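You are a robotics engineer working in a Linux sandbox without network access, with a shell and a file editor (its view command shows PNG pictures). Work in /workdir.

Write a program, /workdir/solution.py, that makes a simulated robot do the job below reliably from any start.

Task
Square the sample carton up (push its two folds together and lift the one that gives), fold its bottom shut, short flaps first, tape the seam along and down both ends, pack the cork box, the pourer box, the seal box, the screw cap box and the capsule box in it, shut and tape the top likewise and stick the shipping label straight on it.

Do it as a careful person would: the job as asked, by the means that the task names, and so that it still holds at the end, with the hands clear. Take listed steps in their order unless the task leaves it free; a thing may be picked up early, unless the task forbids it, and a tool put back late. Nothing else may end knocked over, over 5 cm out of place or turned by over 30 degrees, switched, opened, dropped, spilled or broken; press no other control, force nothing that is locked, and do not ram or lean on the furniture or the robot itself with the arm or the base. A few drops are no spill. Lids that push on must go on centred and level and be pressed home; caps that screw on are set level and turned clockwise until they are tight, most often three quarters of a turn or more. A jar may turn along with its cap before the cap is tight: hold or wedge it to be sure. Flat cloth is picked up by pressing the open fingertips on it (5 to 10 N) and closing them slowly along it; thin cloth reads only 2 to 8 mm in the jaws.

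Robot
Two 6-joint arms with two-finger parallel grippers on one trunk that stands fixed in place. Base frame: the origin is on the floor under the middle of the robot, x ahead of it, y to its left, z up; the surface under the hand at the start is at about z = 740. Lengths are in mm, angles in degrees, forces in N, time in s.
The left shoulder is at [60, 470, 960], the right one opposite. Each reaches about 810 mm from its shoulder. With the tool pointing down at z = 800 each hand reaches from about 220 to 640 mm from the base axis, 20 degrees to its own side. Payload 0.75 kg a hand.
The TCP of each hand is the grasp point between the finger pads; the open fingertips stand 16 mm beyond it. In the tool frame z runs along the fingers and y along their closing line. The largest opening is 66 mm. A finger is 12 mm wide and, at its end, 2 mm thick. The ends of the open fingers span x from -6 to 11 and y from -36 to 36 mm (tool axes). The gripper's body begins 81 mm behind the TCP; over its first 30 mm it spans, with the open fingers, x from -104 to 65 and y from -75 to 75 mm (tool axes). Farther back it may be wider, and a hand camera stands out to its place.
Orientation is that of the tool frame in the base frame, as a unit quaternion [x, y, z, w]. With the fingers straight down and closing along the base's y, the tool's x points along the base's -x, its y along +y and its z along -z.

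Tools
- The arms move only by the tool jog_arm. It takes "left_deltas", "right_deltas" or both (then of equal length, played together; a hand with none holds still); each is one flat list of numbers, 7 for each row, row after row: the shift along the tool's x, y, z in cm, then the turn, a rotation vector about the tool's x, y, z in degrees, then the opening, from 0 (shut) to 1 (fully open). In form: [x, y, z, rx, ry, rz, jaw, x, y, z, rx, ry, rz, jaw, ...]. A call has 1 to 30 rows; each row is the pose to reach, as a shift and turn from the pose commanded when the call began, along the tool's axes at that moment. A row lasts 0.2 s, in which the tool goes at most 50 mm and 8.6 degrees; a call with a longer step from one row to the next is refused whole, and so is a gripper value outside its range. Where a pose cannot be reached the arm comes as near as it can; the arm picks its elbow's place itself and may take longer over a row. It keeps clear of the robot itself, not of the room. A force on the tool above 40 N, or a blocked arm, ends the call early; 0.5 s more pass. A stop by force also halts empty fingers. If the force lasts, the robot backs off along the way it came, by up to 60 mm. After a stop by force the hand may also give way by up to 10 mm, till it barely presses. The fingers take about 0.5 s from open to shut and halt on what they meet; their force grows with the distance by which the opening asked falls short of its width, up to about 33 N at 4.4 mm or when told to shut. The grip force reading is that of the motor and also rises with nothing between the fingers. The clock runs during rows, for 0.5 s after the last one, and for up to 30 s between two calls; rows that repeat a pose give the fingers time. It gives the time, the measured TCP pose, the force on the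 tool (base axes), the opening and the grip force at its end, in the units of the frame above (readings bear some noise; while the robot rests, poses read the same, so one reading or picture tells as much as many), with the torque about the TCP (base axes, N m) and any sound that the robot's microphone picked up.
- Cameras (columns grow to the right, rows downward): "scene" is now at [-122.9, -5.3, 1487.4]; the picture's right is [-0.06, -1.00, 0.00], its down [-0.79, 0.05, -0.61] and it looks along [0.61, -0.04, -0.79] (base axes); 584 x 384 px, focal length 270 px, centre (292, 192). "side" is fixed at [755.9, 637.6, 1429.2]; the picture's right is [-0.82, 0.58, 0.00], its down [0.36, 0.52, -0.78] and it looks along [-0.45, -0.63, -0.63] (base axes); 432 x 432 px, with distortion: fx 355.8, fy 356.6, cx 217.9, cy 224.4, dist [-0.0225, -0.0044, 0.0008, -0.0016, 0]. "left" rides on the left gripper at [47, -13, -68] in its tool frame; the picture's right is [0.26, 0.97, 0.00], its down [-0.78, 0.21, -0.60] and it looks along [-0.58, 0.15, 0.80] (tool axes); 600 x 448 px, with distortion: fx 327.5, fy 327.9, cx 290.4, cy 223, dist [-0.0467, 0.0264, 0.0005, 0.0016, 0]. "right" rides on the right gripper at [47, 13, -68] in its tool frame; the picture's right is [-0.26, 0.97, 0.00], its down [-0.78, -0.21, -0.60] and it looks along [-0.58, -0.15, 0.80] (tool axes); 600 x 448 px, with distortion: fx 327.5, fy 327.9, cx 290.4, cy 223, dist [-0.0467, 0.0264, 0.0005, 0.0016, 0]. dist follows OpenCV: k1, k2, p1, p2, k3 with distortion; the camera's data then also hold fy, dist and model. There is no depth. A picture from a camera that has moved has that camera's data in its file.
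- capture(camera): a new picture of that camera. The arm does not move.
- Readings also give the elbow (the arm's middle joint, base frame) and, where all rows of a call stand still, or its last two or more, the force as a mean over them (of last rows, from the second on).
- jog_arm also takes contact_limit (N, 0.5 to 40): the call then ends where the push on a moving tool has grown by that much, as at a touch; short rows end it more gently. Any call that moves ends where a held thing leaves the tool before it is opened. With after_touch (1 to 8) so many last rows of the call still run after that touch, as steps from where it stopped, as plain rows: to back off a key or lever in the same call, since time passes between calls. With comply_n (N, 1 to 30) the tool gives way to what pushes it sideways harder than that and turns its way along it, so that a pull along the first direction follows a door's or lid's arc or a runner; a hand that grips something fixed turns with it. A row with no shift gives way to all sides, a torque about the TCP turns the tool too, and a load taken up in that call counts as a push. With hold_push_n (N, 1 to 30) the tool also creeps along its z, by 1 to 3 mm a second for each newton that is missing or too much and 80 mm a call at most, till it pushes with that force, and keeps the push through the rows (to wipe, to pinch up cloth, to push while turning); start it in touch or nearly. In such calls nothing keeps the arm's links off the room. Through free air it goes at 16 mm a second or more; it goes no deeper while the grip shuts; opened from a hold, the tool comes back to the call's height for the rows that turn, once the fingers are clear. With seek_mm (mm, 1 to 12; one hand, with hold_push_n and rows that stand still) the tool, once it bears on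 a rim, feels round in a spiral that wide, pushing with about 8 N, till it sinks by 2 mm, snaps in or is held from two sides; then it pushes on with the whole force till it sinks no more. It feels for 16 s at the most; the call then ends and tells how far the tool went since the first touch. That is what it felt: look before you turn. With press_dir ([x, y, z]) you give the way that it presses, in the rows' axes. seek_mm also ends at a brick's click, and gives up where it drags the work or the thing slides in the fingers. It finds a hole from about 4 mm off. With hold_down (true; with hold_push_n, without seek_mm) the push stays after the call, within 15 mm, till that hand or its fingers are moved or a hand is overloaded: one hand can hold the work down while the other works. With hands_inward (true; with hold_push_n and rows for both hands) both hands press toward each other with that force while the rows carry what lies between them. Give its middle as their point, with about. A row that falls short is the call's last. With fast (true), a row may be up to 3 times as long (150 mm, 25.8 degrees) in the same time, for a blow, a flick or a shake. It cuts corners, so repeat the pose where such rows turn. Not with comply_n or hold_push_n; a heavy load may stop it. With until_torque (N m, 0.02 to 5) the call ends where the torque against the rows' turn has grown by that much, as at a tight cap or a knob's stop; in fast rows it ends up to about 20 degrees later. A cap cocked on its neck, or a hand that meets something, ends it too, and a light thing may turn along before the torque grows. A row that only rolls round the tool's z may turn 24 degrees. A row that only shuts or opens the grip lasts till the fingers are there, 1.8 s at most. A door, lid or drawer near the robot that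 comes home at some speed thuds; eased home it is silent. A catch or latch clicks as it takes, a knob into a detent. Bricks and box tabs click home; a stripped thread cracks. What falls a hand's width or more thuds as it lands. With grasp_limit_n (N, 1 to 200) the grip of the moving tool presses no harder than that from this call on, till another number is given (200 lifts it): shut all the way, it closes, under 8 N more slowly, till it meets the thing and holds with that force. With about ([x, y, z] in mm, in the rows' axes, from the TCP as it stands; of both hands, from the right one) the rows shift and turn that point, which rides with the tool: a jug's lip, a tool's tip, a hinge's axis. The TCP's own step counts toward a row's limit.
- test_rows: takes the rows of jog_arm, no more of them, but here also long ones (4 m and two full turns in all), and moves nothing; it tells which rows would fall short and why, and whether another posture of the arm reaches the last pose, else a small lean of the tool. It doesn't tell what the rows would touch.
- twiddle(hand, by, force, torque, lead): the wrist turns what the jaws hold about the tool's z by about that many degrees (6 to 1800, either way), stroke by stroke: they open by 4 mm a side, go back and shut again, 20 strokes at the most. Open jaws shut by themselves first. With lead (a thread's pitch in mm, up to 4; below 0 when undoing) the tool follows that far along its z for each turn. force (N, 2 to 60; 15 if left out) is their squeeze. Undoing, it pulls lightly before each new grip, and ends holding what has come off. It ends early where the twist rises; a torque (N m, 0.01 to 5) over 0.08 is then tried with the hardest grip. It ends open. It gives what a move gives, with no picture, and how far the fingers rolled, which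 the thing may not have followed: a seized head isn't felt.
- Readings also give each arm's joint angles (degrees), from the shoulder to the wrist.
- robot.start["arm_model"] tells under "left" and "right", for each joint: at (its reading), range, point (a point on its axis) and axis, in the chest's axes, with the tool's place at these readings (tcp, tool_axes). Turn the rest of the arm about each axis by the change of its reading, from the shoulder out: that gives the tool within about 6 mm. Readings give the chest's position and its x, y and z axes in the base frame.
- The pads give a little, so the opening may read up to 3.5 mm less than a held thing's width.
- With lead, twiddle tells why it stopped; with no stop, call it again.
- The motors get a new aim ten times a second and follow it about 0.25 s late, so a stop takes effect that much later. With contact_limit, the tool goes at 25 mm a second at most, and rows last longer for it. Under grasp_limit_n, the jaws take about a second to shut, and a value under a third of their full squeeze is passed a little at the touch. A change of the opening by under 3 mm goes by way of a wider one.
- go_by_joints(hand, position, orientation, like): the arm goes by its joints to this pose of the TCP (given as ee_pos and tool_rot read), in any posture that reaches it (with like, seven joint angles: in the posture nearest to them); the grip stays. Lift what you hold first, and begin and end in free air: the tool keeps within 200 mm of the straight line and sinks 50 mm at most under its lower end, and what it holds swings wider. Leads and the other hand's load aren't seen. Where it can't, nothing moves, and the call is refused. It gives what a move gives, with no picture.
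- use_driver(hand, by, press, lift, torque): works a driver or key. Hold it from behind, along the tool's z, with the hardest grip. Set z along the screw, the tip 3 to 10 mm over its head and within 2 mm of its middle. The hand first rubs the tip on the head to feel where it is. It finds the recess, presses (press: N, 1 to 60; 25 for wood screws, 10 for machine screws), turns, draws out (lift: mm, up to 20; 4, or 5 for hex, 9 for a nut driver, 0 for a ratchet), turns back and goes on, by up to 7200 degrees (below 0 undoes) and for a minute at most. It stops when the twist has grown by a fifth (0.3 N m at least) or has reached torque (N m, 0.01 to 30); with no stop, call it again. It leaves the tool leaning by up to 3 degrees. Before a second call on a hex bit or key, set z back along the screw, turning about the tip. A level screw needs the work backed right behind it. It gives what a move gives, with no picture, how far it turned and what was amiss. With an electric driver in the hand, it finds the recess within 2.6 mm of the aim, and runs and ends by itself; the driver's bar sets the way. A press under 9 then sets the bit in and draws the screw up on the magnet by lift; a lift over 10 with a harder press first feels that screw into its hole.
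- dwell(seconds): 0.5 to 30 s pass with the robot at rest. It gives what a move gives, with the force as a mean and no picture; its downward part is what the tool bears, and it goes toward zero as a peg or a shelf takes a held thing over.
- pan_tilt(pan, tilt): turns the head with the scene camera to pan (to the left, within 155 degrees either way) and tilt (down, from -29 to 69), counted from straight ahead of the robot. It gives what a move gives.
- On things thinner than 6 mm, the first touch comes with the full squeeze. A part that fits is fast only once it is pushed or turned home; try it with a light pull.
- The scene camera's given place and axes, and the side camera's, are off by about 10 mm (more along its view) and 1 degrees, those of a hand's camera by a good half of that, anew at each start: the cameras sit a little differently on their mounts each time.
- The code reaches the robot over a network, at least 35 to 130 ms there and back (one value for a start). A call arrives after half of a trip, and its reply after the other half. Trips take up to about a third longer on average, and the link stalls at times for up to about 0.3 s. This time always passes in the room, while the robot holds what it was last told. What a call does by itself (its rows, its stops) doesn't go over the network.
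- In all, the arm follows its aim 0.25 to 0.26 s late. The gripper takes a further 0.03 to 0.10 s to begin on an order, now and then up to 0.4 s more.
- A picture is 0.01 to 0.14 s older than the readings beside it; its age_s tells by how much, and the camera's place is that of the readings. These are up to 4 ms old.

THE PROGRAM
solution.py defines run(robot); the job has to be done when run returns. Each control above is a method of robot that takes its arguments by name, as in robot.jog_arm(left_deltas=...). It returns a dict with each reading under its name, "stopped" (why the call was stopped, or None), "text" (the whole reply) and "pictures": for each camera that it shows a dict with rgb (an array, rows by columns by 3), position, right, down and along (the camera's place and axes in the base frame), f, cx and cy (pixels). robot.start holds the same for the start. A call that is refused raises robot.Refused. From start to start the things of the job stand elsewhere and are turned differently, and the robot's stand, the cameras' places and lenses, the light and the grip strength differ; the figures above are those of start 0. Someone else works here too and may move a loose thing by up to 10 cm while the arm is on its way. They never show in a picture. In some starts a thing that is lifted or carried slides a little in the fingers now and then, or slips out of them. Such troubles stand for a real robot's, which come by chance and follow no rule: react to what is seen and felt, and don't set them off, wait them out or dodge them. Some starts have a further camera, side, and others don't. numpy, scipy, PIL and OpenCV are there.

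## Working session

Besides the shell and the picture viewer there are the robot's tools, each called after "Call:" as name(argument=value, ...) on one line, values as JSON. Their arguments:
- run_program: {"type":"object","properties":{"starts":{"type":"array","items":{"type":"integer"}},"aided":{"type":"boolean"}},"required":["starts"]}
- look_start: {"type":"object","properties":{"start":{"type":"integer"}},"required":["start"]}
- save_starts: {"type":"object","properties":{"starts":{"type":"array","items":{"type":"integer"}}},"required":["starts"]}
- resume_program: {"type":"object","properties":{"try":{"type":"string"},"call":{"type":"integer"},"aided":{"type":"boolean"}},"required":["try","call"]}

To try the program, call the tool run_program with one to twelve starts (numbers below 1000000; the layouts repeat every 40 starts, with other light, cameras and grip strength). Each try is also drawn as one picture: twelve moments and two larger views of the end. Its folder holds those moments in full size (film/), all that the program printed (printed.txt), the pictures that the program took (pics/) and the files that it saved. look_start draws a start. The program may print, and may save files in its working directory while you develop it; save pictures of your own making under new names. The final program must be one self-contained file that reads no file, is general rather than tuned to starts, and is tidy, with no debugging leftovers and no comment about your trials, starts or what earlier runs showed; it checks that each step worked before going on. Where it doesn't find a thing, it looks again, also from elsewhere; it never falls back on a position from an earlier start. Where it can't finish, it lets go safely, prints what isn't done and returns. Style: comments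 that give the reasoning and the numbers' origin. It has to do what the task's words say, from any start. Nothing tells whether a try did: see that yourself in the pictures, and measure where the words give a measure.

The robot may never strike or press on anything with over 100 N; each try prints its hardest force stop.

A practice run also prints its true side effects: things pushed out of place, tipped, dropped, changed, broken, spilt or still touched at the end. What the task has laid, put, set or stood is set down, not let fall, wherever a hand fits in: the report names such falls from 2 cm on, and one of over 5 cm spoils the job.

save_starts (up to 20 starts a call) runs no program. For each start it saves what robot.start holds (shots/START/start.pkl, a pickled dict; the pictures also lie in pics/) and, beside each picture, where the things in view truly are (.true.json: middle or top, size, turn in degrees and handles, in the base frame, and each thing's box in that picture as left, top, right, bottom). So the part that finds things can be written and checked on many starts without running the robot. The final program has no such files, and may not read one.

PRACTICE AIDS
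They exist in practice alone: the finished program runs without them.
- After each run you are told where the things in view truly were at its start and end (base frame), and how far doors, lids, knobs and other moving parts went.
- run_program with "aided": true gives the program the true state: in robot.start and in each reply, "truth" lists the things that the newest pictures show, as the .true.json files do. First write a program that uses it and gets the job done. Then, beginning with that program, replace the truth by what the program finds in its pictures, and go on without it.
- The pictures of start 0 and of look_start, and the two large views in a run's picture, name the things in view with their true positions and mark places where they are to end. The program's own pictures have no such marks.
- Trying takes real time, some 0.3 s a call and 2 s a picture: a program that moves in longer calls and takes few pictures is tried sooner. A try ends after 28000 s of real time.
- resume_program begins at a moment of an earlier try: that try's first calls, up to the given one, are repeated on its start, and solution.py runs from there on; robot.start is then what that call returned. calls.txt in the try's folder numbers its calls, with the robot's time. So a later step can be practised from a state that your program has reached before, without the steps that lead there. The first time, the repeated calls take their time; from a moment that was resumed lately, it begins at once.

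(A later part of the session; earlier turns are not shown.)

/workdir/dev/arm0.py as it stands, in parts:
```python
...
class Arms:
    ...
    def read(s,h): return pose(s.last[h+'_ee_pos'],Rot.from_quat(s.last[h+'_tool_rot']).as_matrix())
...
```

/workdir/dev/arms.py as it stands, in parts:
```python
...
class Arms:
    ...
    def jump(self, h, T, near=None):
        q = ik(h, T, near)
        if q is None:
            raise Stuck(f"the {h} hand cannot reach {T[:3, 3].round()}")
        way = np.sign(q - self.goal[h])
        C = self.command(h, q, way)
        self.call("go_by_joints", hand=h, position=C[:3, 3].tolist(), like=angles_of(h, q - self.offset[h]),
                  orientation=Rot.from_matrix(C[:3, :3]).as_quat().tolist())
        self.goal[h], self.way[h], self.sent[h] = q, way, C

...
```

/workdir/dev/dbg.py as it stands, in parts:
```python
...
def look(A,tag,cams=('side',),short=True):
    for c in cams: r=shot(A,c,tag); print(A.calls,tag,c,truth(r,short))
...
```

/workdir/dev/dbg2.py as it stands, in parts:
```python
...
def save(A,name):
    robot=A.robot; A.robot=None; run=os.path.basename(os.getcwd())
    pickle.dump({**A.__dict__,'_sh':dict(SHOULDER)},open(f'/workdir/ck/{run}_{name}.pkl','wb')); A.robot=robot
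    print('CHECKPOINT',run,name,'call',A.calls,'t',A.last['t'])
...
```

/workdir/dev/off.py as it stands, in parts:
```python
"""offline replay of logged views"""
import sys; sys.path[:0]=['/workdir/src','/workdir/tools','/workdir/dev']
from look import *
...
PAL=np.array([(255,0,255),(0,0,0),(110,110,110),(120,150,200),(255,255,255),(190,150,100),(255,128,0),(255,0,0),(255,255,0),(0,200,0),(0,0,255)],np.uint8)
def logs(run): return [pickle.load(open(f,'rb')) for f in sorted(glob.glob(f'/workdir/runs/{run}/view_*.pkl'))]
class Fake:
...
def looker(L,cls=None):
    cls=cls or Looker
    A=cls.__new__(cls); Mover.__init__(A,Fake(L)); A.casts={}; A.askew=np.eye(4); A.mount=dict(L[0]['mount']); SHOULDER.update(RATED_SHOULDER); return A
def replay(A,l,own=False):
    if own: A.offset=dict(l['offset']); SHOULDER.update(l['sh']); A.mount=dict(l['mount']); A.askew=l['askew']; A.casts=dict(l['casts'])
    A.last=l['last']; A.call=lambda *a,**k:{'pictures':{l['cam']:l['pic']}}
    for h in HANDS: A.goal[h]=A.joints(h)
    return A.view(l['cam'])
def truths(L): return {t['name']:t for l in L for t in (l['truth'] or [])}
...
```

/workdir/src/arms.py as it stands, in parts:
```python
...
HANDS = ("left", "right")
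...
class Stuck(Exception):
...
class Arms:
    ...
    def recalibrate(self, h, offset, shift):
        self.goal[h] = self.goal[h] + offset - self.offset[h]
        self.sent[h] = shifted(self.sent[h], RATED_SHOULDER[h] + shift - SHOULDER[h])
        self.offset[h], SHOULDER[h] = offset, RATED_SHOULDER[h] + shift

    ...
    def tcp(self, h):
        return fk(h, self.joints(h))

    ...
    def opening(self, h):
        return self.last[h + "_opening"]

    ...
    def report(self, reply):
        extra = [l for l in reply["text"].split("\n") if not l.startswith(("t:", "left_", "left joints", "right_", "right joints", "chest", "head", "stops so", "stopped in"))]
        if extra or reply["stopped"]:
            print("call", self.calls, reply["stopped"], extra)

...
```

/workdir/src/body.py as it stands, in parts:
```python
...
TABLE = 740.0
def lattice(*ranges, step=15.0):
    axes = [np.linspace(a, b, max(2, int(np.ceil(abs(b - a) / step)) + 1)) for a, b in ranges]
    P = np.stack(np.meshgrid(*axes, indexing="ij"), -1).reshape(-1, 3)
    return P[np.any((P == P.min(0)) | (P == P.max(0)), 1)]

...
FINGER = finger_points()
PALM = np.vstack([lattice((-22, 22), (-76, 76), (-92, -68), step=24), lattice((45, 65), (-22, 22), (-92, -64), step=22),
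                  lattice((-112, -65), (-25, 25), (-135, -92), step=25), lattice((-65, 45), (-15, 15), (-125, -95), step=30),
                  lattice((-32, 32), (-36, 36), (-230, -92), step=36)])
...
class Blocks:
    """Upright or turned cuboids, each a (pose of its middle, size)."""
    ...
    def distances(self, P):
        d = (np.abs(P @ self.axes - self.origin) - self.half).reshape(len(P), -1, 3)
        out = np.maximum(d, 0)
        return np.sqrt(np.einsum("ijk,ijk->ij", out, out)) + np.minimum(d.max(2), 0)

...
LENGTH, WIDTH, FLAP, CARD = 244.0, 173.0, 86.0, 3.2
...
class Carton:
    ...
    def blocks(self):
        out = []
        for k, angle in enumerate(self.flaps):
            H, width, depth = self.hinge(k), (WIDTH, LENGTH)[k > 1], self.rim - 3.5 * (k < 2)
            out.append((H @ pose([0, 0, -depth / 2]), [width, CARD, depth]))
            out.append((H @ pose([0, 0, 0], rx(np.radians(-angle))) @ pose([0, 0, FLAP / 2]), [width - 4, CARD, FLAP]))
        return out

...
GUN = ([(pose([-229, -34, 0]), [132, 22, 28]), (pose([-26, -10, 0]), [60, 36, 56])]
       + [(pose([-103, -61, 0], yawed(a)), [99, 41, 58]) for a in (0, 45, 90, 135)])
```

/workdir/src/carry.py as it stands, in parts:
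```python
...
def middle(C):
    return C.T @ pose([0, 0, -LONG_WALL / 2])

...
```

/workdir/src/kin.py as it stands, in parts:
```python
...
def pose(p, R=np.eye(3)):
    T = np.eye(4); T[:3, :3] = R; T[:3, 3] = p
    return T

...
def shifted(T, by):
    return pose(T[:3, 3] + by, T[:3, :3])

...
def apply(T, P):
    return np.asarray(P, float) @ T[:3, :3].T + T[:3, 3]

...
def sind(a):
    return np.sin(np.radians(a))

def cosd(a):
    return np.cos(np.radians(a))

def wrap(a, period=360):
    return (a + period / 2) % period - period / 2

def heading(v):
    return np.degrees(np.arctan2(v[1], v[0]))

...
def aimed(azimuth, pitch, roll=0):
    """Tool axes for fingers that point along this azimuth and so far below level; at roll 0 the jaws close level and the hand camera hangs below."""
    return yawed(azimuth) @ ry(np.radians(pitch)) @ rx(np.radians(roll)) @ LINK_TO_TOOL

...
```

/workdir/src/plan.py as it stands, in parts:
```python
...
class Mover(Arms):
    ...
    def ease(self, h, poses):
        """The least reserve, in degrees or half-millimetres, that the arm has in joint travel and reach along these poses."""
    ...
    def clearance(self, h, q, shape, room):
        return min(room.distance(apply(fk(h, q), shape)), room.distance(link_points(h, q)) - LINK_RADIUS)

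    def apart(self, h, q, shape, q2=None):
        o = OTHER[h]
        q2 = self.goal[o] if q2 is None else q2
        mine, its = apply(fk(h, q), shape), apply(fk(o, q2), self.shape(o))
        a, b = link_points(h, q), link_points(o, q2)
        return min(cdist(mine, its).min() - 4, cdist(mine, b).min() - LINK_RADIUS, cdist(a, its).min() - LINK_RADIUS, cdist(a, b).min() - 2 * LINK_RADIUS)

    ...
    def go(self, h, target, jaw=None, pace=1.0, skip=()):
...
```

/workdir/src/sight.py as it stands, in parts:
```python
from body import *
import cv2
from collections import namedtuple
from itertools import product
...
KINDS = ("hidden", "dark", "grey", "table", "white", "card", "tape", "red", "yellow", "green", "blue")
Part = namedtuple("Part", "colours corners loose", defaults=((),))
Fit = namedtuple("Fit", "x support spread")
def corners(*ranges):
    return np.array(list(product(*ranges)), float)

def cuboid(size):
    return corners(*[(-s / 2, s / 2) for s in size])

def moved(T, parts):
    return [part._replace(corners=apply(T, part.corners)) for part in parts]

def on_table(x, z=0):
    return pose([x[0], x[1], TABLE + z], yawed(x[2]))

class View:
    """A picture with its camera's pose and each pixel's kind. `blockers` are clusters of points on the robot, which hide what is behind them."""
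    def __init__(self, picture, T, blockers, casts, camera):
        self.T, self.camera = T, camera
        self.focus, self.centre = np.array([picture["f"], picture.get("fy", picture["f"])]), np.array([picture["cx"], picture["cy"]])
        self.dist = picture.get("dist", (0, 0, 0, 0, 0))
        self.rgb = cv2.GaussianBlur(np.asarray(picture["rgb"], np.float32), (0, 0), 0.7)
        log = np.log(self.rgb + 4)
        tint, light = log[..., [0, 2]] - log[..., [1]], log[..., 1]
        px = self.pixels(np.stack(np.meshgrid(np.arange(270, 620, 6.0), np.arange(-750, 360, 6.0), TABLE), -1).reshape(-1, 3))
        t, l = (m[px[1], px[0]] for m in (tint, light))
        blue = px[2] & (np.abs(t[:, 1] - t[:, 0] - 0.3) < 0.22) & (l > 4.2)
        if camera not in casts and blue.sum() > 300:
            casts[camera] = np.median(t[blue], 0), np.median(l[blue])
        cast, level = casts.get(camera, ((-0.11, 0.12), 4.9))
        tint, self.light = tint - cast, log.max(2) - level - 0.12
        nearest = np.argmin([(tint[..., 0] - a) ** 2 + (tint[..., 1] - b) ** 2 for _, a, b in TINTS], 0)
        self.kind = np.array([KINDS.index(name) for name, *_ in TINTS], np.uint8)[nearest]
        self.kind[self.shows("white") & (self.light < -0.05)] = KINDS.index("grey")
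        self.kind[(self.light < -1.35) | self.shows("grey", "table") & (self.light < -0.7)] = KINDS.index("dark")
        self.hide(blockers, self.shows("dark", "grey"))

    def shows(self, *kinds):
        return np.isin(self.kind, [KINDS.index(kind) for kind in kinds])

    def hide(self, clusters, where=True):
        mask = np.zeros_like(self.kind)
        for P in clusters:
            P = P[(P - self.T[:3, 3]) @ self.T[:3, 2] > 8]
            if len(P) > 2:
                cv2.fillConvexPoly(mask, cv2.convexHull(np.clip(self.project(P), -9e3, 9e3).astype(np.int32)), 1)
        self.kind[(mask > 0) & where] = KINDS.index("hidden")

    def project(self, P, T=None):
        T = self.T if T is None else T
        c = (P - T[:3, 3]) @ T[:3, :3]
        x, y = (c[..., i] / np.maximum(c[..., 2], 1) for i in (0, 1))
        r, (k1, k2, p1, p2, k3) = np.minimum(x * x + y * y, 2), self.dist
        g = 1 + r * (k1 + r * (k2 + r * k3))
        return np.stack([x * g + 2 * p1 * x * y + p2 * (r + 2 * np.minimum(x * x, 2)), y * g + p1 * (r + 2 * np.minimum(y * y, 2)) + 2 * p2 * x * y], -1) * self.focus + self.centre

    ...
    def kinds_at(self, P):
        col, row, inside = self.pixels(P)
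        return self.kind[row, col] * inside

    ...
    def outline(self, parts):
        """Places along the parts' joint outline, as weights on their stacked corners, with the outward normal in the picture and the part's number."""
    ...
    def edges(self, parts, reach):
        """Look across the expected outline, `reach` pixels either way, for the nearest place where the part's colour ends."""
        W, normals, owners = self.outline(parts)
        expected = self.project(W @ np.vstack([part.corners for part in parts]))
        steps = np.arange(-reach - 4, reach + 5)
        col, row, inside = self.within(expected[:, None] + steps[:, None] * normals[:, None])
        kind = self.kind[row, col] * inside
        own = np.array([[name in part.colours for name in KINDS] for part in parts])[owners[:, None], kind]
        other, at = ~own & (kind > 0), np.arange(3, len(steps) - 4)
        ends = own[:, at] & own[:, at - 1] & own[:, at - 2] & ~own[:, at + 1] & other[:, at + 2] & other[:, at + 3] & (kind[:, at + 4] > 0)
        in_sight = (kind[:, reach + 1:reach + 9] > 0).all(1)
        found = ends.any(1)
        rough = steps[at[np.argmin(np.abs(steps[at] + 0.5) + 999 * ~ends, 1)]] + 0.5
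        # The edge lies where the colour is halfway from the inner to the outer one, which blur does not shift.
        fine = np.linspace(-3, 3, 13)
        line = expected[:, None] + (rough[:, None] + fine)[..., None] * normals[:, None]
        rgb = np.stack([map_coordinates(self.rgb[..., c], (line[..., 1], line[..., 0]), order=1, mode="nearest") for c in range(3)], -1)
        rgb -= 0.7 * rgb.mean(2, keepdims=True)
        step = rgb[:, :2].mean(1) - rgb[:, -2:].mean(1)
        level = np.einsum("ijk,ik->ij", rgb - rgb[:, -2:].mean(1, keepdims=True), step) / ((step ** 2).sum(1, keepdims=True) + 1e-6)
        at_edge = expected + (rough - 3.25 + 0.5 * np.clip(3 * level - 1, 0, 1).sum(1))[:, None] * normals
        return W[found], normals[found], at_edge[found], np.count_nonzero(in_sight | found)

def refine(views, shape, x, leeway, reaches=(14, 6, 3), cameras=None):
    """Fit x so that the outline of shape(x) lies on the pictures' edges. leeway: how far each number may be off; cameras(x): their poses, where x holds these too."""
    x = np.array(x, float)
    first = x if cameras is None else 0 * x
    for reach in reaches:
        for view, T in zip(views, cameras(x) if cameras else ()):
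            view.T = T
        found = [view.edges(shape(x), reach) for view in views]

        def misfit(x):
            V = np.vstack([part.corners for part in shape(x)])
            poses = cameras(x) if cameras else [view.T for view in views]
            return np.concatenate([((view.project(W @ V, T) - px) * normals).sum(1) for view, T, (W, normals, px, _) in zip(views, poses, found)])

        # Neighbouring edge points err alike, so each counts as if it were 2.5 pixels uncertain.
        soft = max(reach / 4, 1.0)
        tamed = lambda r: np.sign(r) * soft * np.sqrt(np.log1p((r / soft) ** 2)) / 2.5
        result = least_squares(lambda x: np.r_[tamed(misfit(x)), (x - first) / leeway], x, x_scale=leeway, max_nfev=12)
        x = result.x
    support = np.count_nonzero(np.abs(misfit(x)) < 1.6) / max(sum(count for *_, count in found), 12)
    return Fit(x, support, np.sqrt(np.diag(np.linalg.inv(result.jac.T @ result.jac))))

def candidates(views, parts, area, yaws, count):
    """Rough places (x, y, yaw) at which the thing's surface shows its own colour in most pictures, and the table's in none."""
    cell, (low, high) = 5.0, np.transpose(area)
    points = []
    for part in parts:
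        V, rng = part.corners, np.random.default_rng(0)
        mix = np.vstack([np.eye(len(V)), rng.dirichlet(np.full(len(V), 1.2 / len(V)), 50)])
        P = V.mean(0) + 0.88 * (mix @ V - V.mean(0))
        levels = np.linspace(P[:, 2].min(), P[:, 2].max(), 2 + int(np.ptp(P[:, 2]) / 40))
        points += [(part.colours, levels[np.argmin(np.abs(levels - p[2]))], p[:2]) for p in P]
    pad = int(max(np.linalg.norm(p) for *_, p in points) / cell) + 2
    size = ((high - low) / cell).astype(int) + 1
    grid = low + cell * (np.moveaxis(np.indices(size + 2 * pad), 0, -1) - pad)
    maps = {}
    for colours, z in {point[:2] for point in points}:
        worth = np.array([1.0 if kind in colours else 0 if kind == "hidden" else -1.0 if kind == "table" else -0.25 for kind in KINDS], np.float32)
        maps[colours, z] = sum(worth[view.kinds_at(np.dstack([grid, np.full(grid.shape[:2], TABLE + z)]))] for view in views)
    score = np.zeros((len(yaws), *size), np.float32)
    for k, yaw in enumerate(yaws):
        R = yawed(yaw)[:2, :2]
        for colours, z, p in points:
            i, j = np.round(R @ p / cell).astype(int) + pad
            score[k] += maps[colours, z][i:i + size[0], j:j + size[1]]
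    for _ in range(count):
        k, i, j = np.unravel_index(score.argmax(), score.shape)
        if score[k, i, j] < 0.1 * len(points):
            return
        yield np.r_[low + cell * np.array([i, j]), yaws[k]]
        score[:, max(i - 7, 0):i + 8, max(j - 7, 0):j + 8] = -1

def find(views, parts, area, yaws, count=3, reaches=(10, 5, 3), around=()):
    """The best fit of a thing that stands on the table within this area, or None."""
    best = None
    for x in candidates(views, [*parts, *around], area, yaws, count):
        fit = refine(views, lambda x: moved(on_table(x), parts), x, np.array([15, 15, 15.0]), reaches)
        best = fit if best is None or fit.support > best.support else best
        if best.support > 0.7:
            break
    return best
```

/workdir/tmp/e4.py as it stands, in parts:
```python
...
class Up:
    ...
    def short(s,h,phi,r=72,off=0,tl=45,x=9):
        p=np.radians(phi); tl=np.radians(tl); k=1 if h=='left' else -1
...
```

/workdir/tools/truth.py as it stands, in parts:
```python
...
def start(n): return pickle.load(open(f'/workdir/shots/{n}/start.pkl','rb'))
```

```bash
cd /workdir; python - <<'E'
s=open('src/sight.py').read()
s=s.replace("import cv2\n","import copy\nimport cv2\n")
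s=s.replace('''        self.hide(blockers, self.shows("dark", "grey"))
''','''        self.kind = self.behind(blockers, self.shows("dark", "grey")).kind
''')
s=s.replace('''    def hide(self, clusters, where=True):
        mask = np.zeros_like(self.kind)
''','''    def behind(self, clusters, where=True):
        """The same view with all that these clusters of points cover marked as hidden."""
        view, mask = copy.copy(self), np.zeros_like(self.kind)
''')
s=s.replace('''        self.kind[(mask > 0) & where] = KINDS.index("hidden")
''','''        view.kind = self.kind * ~((mask > 0) & where)
        return view

    def scale(self, P):
        """Pixels per millimetre at these points."""
        return self.focus[0] / np.linalg.norm(P.mean(0) - self.T[:3, 3])
''')
s=s.replace('''        """Look across the expected outline, `reach` pixels either way, for the nearest place where the part's colour ends."""
        W, normals, owners = self.outline(parts)
        expected = self.project(W @ np.vstack([part.corners for part in parts]))
''','''        """Look across the expected outline, `reach` mm either way, for the nearest place where the part's colour ends."""
        W, normals, owners = self.outline(parts)
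        V = np.vstack([part.corners for part in parts])
        expected, reach = self.project(W @ V), int(np.clip(reach * self.scale(V), 3, 70))
''')
a=s.index("def refine"); b=s.index("def candidates")
s=s[:a]+'''def refine(views, shape, x, leeway, reaches=(15, 6, 2.5), cameras=None):
    """Fit x so that the outline of shape(x) lies on the pictures' edges. leeway: how far each number may be off; cameras(x): their poses, where x holds these too."""
    x = first = np.array(x, float)
    stack = lambda x: np.vstack([part.corners for part in shape(x)])
    for reach in reaches:
        for view, T in zip(views, cameras(x) if cameras else ()):
            view.T = T
        found = [view.edges(shape(x), reach) for view in views]
        scale = np.concatenate([np.full(len(W), view.scale(stack(x))) for view, (W, *_) in zip(views, found)])

        def misfit(x):
            V, poses = stack(x), cameras(x) if cameras else [view.T for view in views]
            return np.concatenate([((view.project(W @ V, T) - px) * normals).sum(1) for view, T, (W, normals, px, _) in zip(views, poses, found)])

        # Neighbouring edge points err alike, so each counts as if it were 2.5 pixels uncertain.
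        soft = np.maximum(reach * scale / 4, 1.0)
        tamed = lambda r: np.sign(r) * soft * np.sqrt(np.log1p((r / soft) ** 2)) / 2.5
        result = least_squares(lambda x: np.r_[tamed(misfit(x)), (x - first) / leeway], x, x_scale=leeway, max_nfev=12)
        x = result.x
    support = np.count_nonzero(np.abs(misfit(x)) < np.maximum(1.6, 1.5 * scale)) / max(sum(count for *_, count in found), 14)
    return Fit(x, support, np.sqrt(np.diag(np.linalg.inv(result.jac.T @ result.jac))))

'''+s[b:]
s=s.replace("count=3, reaches=(10, 5, 3), around=()","count=3, reaches=(18, 7, 2.5), around=()")
open('src/sight.py','w').write(s)
E
cat > src/shapes.py <<'E'
from sight import *

CARDBOARD = ("card", "tape")

def plate(u0, z0, u1, z1, half):
    return Part(CARDBOARD, np.array([[u, v, z + dz] for u, z in ((u0, z0), (u1, z1)) for v in (-half, half) for dz in (0, CARD)]))

def drum(x, y, radius, low, high):
    return np.array([[x + radius * cosd(a), y + radius * sind(a), z] for a in range(0, 360, 15) for z in (low, high)])

def ground(*patches):
    return [Part(("table",), corners(xs, ys, (0, 1))) for xs, ys in patches]

BOXES = {"cork": (90, 50, 38), "pourer": (100, 48, 40), "seal": (70, 45, 34), "screw cap": (92, 50, 36), "capsule": (85, 42, 40)}
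BOX_COLOURS = {"cork": ("red",), "pourer": ("blue",), "seal": ("green",), "screw cap": ("yellow",), "capsule": ("white", "grey")}
LABEL = (114.0, 76.0)

# parts: what is seen of it; area and yaws: where it is looked for; around: what has to show beside it.
Thing = namedtuple("Thing", "parts area yaws around", defaults=((),))
# The flat carton, from the middle of its lower long wall: each wall (from u, z to u, z; half height) with its flaps, which are a little narrower.
PANELS = ((-120, 0, 120, 0, 50.5), (120, 0, 290, 6, 47), (50, 10.3, 290, 10.3, 50.5), (-120, 4.2, 50, 10.2, 47))
THINGS = {
    "flat carton": Thing([plate(u0 + cut, z0, u1 - cut, z1, half + more) for u0, z0, u1, z1, half in PANELS for cut, more in ((-0.6, 0), (2.6, FLAP))],
                         ((200, 640), (-400, 120)), np.arange(-150, -29, 4)),
    "leaflet": Thing([Part(("white", "grey", *CARDBOARD), np.array([[x, y, z] for x, z in ((0, 0), (32, 60), (35, 66)) for y in (-210, 210)]), loose=(4, 5))],
                     ((520, 820), (-470, -80)), np.arange(-32, 33, 4), ground(((-40, -8), (-210, 210)), ((-20, 60), (225, 260)), ((-20, 60), (-260, -225)))),
    "label": Thing([Part(("white",), cuboid((*LABEL, 0.2)) + [0, 0, 75])], ((400, 780), (-150, 380)), np.arange(-78, 79, 6),
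                   [Part(("dark", "grey"), corners(xs, ys, (70, 75))) for xs, ys in (((62, 84), (-55, 55)), ((-30, 80), (43, 58)), ((-30, 80), (-58, -43)))]),
    "gun": Thing([Part(("red", "yellow", *CARDBOARD), drum(-103, 61, 53.5, 5, 54)), Part(("red",), corners((-295, -163), (23, 45), (15, 43)))],
                 ((400, 850), (-850, -330)), np.arange(-60, 73, 4)),
    **{name: Thing([Part(BOX_COLOURS[name], cuboid(size) + [0, 0, size[2] / 2])], ((150, 760), (-330, 500)), np.arange(0, 180, 10),
                   ground(((-size[0], size[0]), (-size[0], size[0]))) * (name == "capsule")) for name, size in BOXES.items()}}

def gun_frame(x):
    return on_table(x, 29) @ pose([0, 0, 0], np.diag([1, -1, -1]))

def bulk(name, x):
    """The blocks that a thing at (x, y, yaw) fills."""
    T = on_table(x)
    if name in BOXES:
        return [(on_table(x, BOXES[name][2] / 2), BOXES[name])]
    if name == "gun":
        return [(gun_frame(x) @ B, size) for B, size in GUN]
    if name == "label":
        return [(T @ pose([26, 0, 37.5]), [120, 122, 75]), (T @ pose([0, 0, 73]), [*LABEL, 4])]
    if name == "leaflet":
        return [(T @ pose([0, 0, 0], ry(np.radians(26))) @ pose([45, 0, 152]), [94, 426, 304])]
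    return [(T @ pose([85, 0, 7]), [412, 273, 14])]

def standing_shape(C):
    return [Part(CARDBOARD, apply(T, cuboid(size))) for T, size in C.blocks()]
E
cat > src/look.py <<'E'
from plan import *
from shapes import *
from scipy.spatial import ConvexHull

PARKED = {"left": np.radians([35, -25, 100, 0, 75, 0]), "right": np.radians([-35, -25, 100, 0, 75, 0])}
PLATFORM = lattice((0, 158), (-700, 700), (833, 836), step=25)
SURE = 0.5

def stated(picture):
    return pose(picture["position"], np.column_stack([picture[key] for key in ("right", "down", "along")]))

def nudge(x):
    return pose(x[:3], Rot.from_rotvec(x[3:], degrees=True).as_matrix())

def ball(P, radius):
    return (np.asarray(P)[:, None] + radius * np.vstack([np.eye(3), -np.eye(3), 0.58 * cuboid((2, 2, 2))])).reshape(-1, 3)

def travel(a, b):
    """How far apart two places (x, y, yaw) are, in mm at about 60 mm from their middle."""
    return np.hypot(a[0] - b[0], a[1] - b[1]) + abs(wrap(a[2] - b[2], 180))

class Looker(Mover):
    def __init__(self, robot):
        super().__init__(robot)
        self.casts, self.askew, self.where, self.carton = {}, np.eye(4), {}, None
        self.mount = {h: inv(self.tcp(h)) @ stated(self.call("capture", camera=h)["pictures"][h]) for h in HANDS}

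    def put(self, name, x):
        self.where[name], self.things[name] = np.array(x, float), bulk(name, x)

    def take(self, name):
        del self.where[name], self.things[name]

    def place(self, C):
        self.carton, self.things["carton"] = C, C.blocks()

    def blockers(self, camera):
        clusters = [PLATFORM]
        for h in HANDS:
            T, joints, _ = fk(h, self.joints(h), True)
            finger = ball(FINGER + [0, self.opening(h) / 2, 0], 4 if h == camera else 9)
            clusters += [apply(T, finger), apply(T, finger * [1, -1, 1])]
            if h != camera:
                clusters += [apply(T, ball(PALM, 12)), ball(joints[2:4], 62), ball(joints[1:3], 62), ball([joints[0] - 110 * UP], 110)]
        return clusters

    def view(self, camera):
        picture = self.call("capture", camera=camera)["pictures"][camera]
        T = self.tcp(camera) @ self.mount[camera] if camera in HANDS else stated(picture) @ self.askew
        view = View(picture, T, self.blockers(camera), self.casts, camera)
        view.joints = self.joints(camera) if camera in HANDS else None
        self.keep(view, picture)
        return view

    def keep(self, view, picture):
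        pass

    def eyeing(self, h, target, azimuth, pitch, distance, roll):
        """The posture in which this hand's camera looks at the target, if the arm can take it with room to spare."""
        R = aimed(heading(target - SHOULDER[h]) + azimuth, pitch, roll - 90)
        T = pose(target - distance * R[:, 2], R) @ inv(self.mount[h])
        return ik(h, T) if self.ease(h, [T]) > 12 else None

    def outlooks(self, h, target, distances, gap_, count):
        rng, room, shape, pool = np.random.default_rng(self.calls), self.room(), self.shape(h), []
        for azimuth, pitch, distance, roll in rng.uniform([-75, 28, distances[0], -180], [75, 88, distances[1], 180], (4000, 4)):
            q = self.eyeing(h, np.asarray(target, float), azimuth, pitch, distance, roll)
            if q is not None and self.clearance(h, q, shape, room) > gap_ and self.apart(h, q, shape) > gap_ + 20:
                pool.append(q)
            if len(pool) == count:
                break
        if not pool:
            raise Stuck(f"the {h} hand's camera cannot get a view of {np.round(target)}")
        return pool

    def peek(self, h, target, distances=(230, 380)):
        self.go(h, min(self.outlooks(h, target, distances, 45, 40), key=lambda q: np.abs(q - self.goal[h]).max()))
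        return self.view(h)

    def tour(self, h, target, count):
        """Views of the target from postures as unlike each other as may be, taken in an order that keeps the ways short."""
        pool = self.outlooks(h, target, (240, 480), 65, 120)
        unlike = cdist(*[np.multiply(pool, [2, 2, 2, 1, 1.5, 0.7])] * 2)
        chosen, views = [unlike.sum(0).argmax()], []
        while len(chosen) < count:
            chosen.append(unlike[chosen].min(0).argmax())
        while chosen:
            chosen.sort(key=lambda k: -np.abs(pool[k] - self.goal[h]).max())
            self.go(h, pool[chosen.pop()])
            views.append(self.view(h))
        return views

    def park(self, *hands):
        for h in hands or HANDS:
            self.go(h, PARKED[h], jaw=1.0)

    def aim_head(self, target):
        eye = np.subtract(target, self.robot.start["pictures"]["scene"]["position"])
        self.call("pan_tilt", pan=float(heading(eye)), tilt=float(min(68, np.degrees(np.arctan2(-eye[2], np.hypot(*eye[:2]))))))

    def calibrate(self, views):
        """Fit the arms' and cameras' errors so that all views agree on the flat carton's outline."""
        arm = [2, 0.5, 0.5, 4, 1.5, 1, 4, 4, 4, 4, 6, 0.5, 0.5, 0.5]
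        part = {"left": slice(9, 23), "right": slice(23, 37)}
        given, rough = [view.T for view in views], self.where["flat carton"]

        def camera(view, T, x):
            if view.camera not in HANDS:
                return T @ nudge(x[3:9])
            e = x[part[view.camera]]
            return shifted(fk(view.camera, view.joints + np.radians(e[:6])), [*e[6:8], 0]) @ self.mount[view.camera] @ nudge(e[8:])

        fit = refine(views, lambda x: moved(on_table(rough + x[:3]), THINGS["flat carton"].parts), np.zeros(37),
                     np.array([60, 60, 10, 10, 10, 20, 1, 1, 1] + 2 * arm), (70, 35, 14, 5, 2.5), lambda x: [camera(*pair, x) for pair in zip(views, given)])
        self.note("calibration", np.round(fit.x[[9, 12, 13, 19, 23, 26, 27, 33]], 1), fit.support * 100)
        if fit.support < 0.8:
            return False
        self.askew = self.askew @ nudge(fit.x[3:9])
        for h in HANDS:
            e = fit.x[part[h]]
            self.recalibrate(h, self.offset[h] + np.radians(e[:6]), SHOULDER[h] - RATED_SHOULDER[h] + [*e[6:8], 0])
            self.mount[h] = self.mount[h] @ nudge(e[8:])
        self.put("flat carton", rough + fit.x[:3])
        return True

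    def uncluttered(self, view, name):
        """The view without what may be taken for this thing, or stands in front of it."""
        P = np.r_[self.where[name][:2], TABLE + 20] if name in self.where else None
        nearer = lambda blocks: P is not None and Blocks(blocks).distance(np.linspace(view.T[:3, 3], P, 40)) < 50
        alike = {"capsule": ("label", "leaflet"), "label": ("leaflet",), "gun": ("leaflet",)}.get(name, ())
        return view.behind([apply(T, cuboid(np.add(size, 6))) for other, blocks in self.things.items() for T, size in blocks
                            if other in alike or other == "carton" and nearer(blocks)])

    def spot(self, name, views):
        """Bring the thing's place up to date from these views; returns how far off it was, or None if they don't show it."""
        thing, old = THINGS[name], self.where.get(name)
        views = [self.uncluttered(view, name) for view in views]
        fit = old is not None and refine(views, lambda x: moved(on_table(x), thing.parts), old, np.array([15, 15, 15.0]))
        if not fit or fit.support < 0.7:
            area = thing.area if old is None else old[:2, None] + [-140, 140]
            fit = max([f for f in (fit, find(views, thing.parts, area, thing.yaws, around=thing.around)) if f], key=lambda f: f.support, default=None)
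        self.note("spot " + name, fit and np.round(fit.x), fit and fit.support * 100)
        if not fit or fit.support < SURE:
            return None
        self.put(name, fit.x)
        return np.inf if old is None else travel(old, fit.x)

    def seek(self, name, h):
        """Find a thing with the scene camera and this hand's, from other places if need be."""
        (x0, x1), (y0, y1) = THINGS[name].area
        rng, known = np.random.default_rng(0), self.where.pop(name, None)
        for k in range(6):
            target = known[:2] if k < 2 and known is not None else rng.uniform([max(x0, 280), max(y0, -100 if h == "left" else -700)], [min(x1, 560), min(y1, 380)])
            if self.spot(name, [self.peek(h, [*target, TABLE + 20], (280, 460)), self.view("scene")]) is not None:
                return
        raise Stuck(f"the {name} is nowhere to be seen")

    def map_table(self, views):
        """The table's outline: the hull of the largest patch that shows its colour."""
        cell, low = 8.0, np.array([120.0, -900.0])
        grid = low + cell * np.moveaxis(np.indices((100, 185)), 0, -1)
        kinds = np.array([view.kinds_at(np.dstack([grid, np.full(grid.shape[:2], TABLE)])) for view in views])
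        blue = (kinds == KINDS.index("table")).sum(0) > np.isin(kinds, [KINDS.index(kind) for kind in ("dark", "grey")]).sum(0)
        _, patches, stats, _ = cv2.connectedComponentsWithStats(cv2.morphologyEx(blue.astype(np.uint8), cv2.MORPH_OPEN, np.ones((3, 3))))
        areas = stats[:, cv2.CC_STAT_AREA]
        self.rims = ConvexHull(grid[(patches > 0) & (areas[patches] > 0.1 * areas[1:].max())]).equations

    def inside_table(self, P):
        return -(np.atleast_2d(P)[:, :2] @ self.rims[:, :2].T + self.rims[:, 2]).max()

    def survey(self):
        self.things = {"unseen": [(pose([820, -290, 870]), [500, 700, 280]), (pose([500, -100, 770]), [700, 1400, 100])]}
        self.aim_head([440, -130, TABLE])
        self.park()
        for attempt in range(3):
            views = [self.view("scene")]
            if None in [self.spot(name, views) for name in ("flat carton", "leaflet")]:
                self.aim_head([440, (-330, 70, -130)[attempt], TABLE])
                continue
            self.things["unseen"] = self.things["unseen"][-1:]
            for h in HANDS:
                views += self.tour(h, apply(on_table(self.where["flat carton"]), [85 - 70 * (h == "left"), 0, 0]), 10)
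                self.park(h)
            if self.calibrate(views):
                break
        else:
            raise Stuck("the cameras do not agree on the carton")
        views = [self.peek("left", [x, 220, TABLE], (330, 460)) for x in (300, 480)]
        self.park("left")
        views.append(self.view("scene"))
        self.map_table(views)
        for name in THINGS:
            if self.spot(name, views[-1:] if name in ("gun", "leaflet") else views) is None:
                self.seek(name, "right" if name in ("gun", "leaflet", "flat carton") else "left")
        del self.things["unseen"]
        self.gun_home = self.where["gun"]
E
cat > dev/dbg3.py <<'E'
"""logging of views for offline work"""
import sys; sys.path[:0]=['/workdir/src','/workdir/dev']
from dbg2 import *
from look import *
class Logged:
    def call(self,name,**kw):
        r=super().call(name,**kw)
        if name=='capture': self.truth=r.get('truth')
        return r
    def keep(self,view,picture):
        i=len(glob.glob('view_*.pkl'))
        pickle.dump(dict(n=self.calls,cam=view.camera,pic=picture,last={k:v for k,v in self.last.items() if k not in('pictures','truth','text')},truth=self.truth,
             offset=dict(self.offset),sh=dict(SHOULDER),mount=dict(self.mount),askew=self.askew,casts=dict(self.casts),carton=self.carton,where=dict(self.where),things=dict(self.things)),open(f'view_{i:03d}.pkl','wb'))
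    def note(self,what,best=None,top=None):
        log(self.calls,f'v{len(glob.glob("view_*.pkl"))-1}',what,best,None if not top else round(top,1))
    def report(self,reply):
        extra=[l for l in reply["text"].split("\n") if not l.startswith(("t:","left_","left joints","right_","right joints","chest","head","stops so","stopped in"))]
        if extra or reply["stopped"]: log(self.calls,'REPLY',reply["stopped"],extra)
def log(*a):
    with open('log.txt','a') as f: print(*a,file=f)
E
cat > solution.py <<'E'
import sys; sys.path[:0]=['/workdir/dev']
from dbg3 import *
class L(Logged,Looker): pass
def run(robot):
    A=L(robot)
    A.survey()
    save(A,'survey')
E
cat > tmp/t7.py <<'E'
import sys; sys.path[:0]=['/workdir/dev']
from off import *
for r in sys.argv[1:]:
    L=logs(r); A=looker(L); V=[replay(A,l) for l in L]; T=truths(L); A.note=lambda *a:print('  ',*a)
    A.spot('flat carton',V[:1]); A.spot('leaflet',V[:1]); A.calibrate(V)
    V=[replay(A,l) for l in L]; A.map_table([V[-1],V[3],V[5]])
    for n in THINGS: A.spot(n,[V[-1]])
    print([round(A.inside_table(np.array(p))) for p in ([300,0],[300,-300],[400,300])])
E
sed -i 's/A.casts={}; A.askew/A.casts={}; A.where={}; A.carton=None; A.askew/; s/A.casts=dict(l\[.casts.\])/A.casts=dict(l["casts"]); A.where=dict(l.get("where",{})); A.things=dict(l.get("things",{})); A.carton=l.get("carton")/' dev/off.py
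python tmp/t7.py 065_start0 065_start26
```

```text
   spot flat carton [ 395.  -96. -108.] 48.0
   spot leaflet [ 569. -271.    2.] 94.28571428571428Traceback (most recent call last):
  File "/workdir/tmp/t7.py", line 5, in <module>
    A.spot('flat carton',V[:1]); A.spot('leaflet',V[:1]); A.calibrate(V)
                                                          ~~~~~~~~~~~^^^
  File "/workdir/src/look.py", line 105, in calibrate
    given, rough = [view.T for view in views], self.where["flat carton"]
                                               ~~~~~~~~~~^^^^^^^^^^^^^^^
KeyError: 'flat carton'
```

```bash
cd /workdir; python - <<'E'
s=open('src/look.py').read()
s=s.replace("def spot(self, name, views):","def spot(self, name, views, sure=0.5):").replace("fit.support < SURE","fit.support < sure").replace("SURE = 0.5\n","")
s=s.replace('[self.spot(name, views) for name in ("flat carton", "leaflet")]','[self.spot(name, views, 0.2) for name in ("flat carton", "leaflet")]')
open('src/look.py','w').write(s)
E
sed -i "s/A.spot('flat carton',V\[:1\])/A.spot('flat carton',V[:1],0.2)/" tmp/t7.py; python tmp/t7.py 065_start0 065_start26
```

```text
   spot flat carton [ 395.  -96. -108.] 48.0
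   spot leaflet [ 569. -271.    2.] 94.28571428571428
   calibration [  0.8  -1.7   0.6 -12.2   1.4  -4.3  -0.9  -9.7] 94.66192170818505
   spot flat carton [ 426. -107. -107.] 98.11320754716981
   spot leaflet [ 617. -290.    2.] 97.05882352941177
   spot label [532. 150.  27.] 100.0
   spot gun [ 568. -485.   30.] 89.83050847457628
   spot cork [226. 158.  21.] 95.0
   spot pourer [378. 356.  30.] 89.28571428571429
   spot seal [415. 115. 177.] 95.45454545454545
   spot screw cap [244. 299.  38.] 88.88888888888889
   spot capsule [380. 201. 108.] 100.0
[117, 123, 152]
   spot flat carton [ 425. -133.  -90.] 99.2248062015504
   spot leaflet [ 594. -339.   -1.] 86.48648648648648
   calibration [-1.7  3.  -2.1 -6.4 -1.1  1.6  3.9 -7.3] 92.50374812593704
   spot flat carton [ 422. -143.  -91.] 100.0
   spot leaflet [ 591. -349.   -2.] 86.48648648648648
   spot label [570. 118.   9.] 100.0
   spot gun [ 532. -649.  -10.] 90.74074074074075
   spot cork [292.  76.  93.] 93.54838709677419
   spot pourer [363.  52.  87.] 68.75
   spot seal [450.  63. 164.] 90.9090909090909
   spot screw cap [291. 191.  84.] 88.23529411764706
   spot capsule [438. 237. 171.] 100.0
[93, 106, 96]
```

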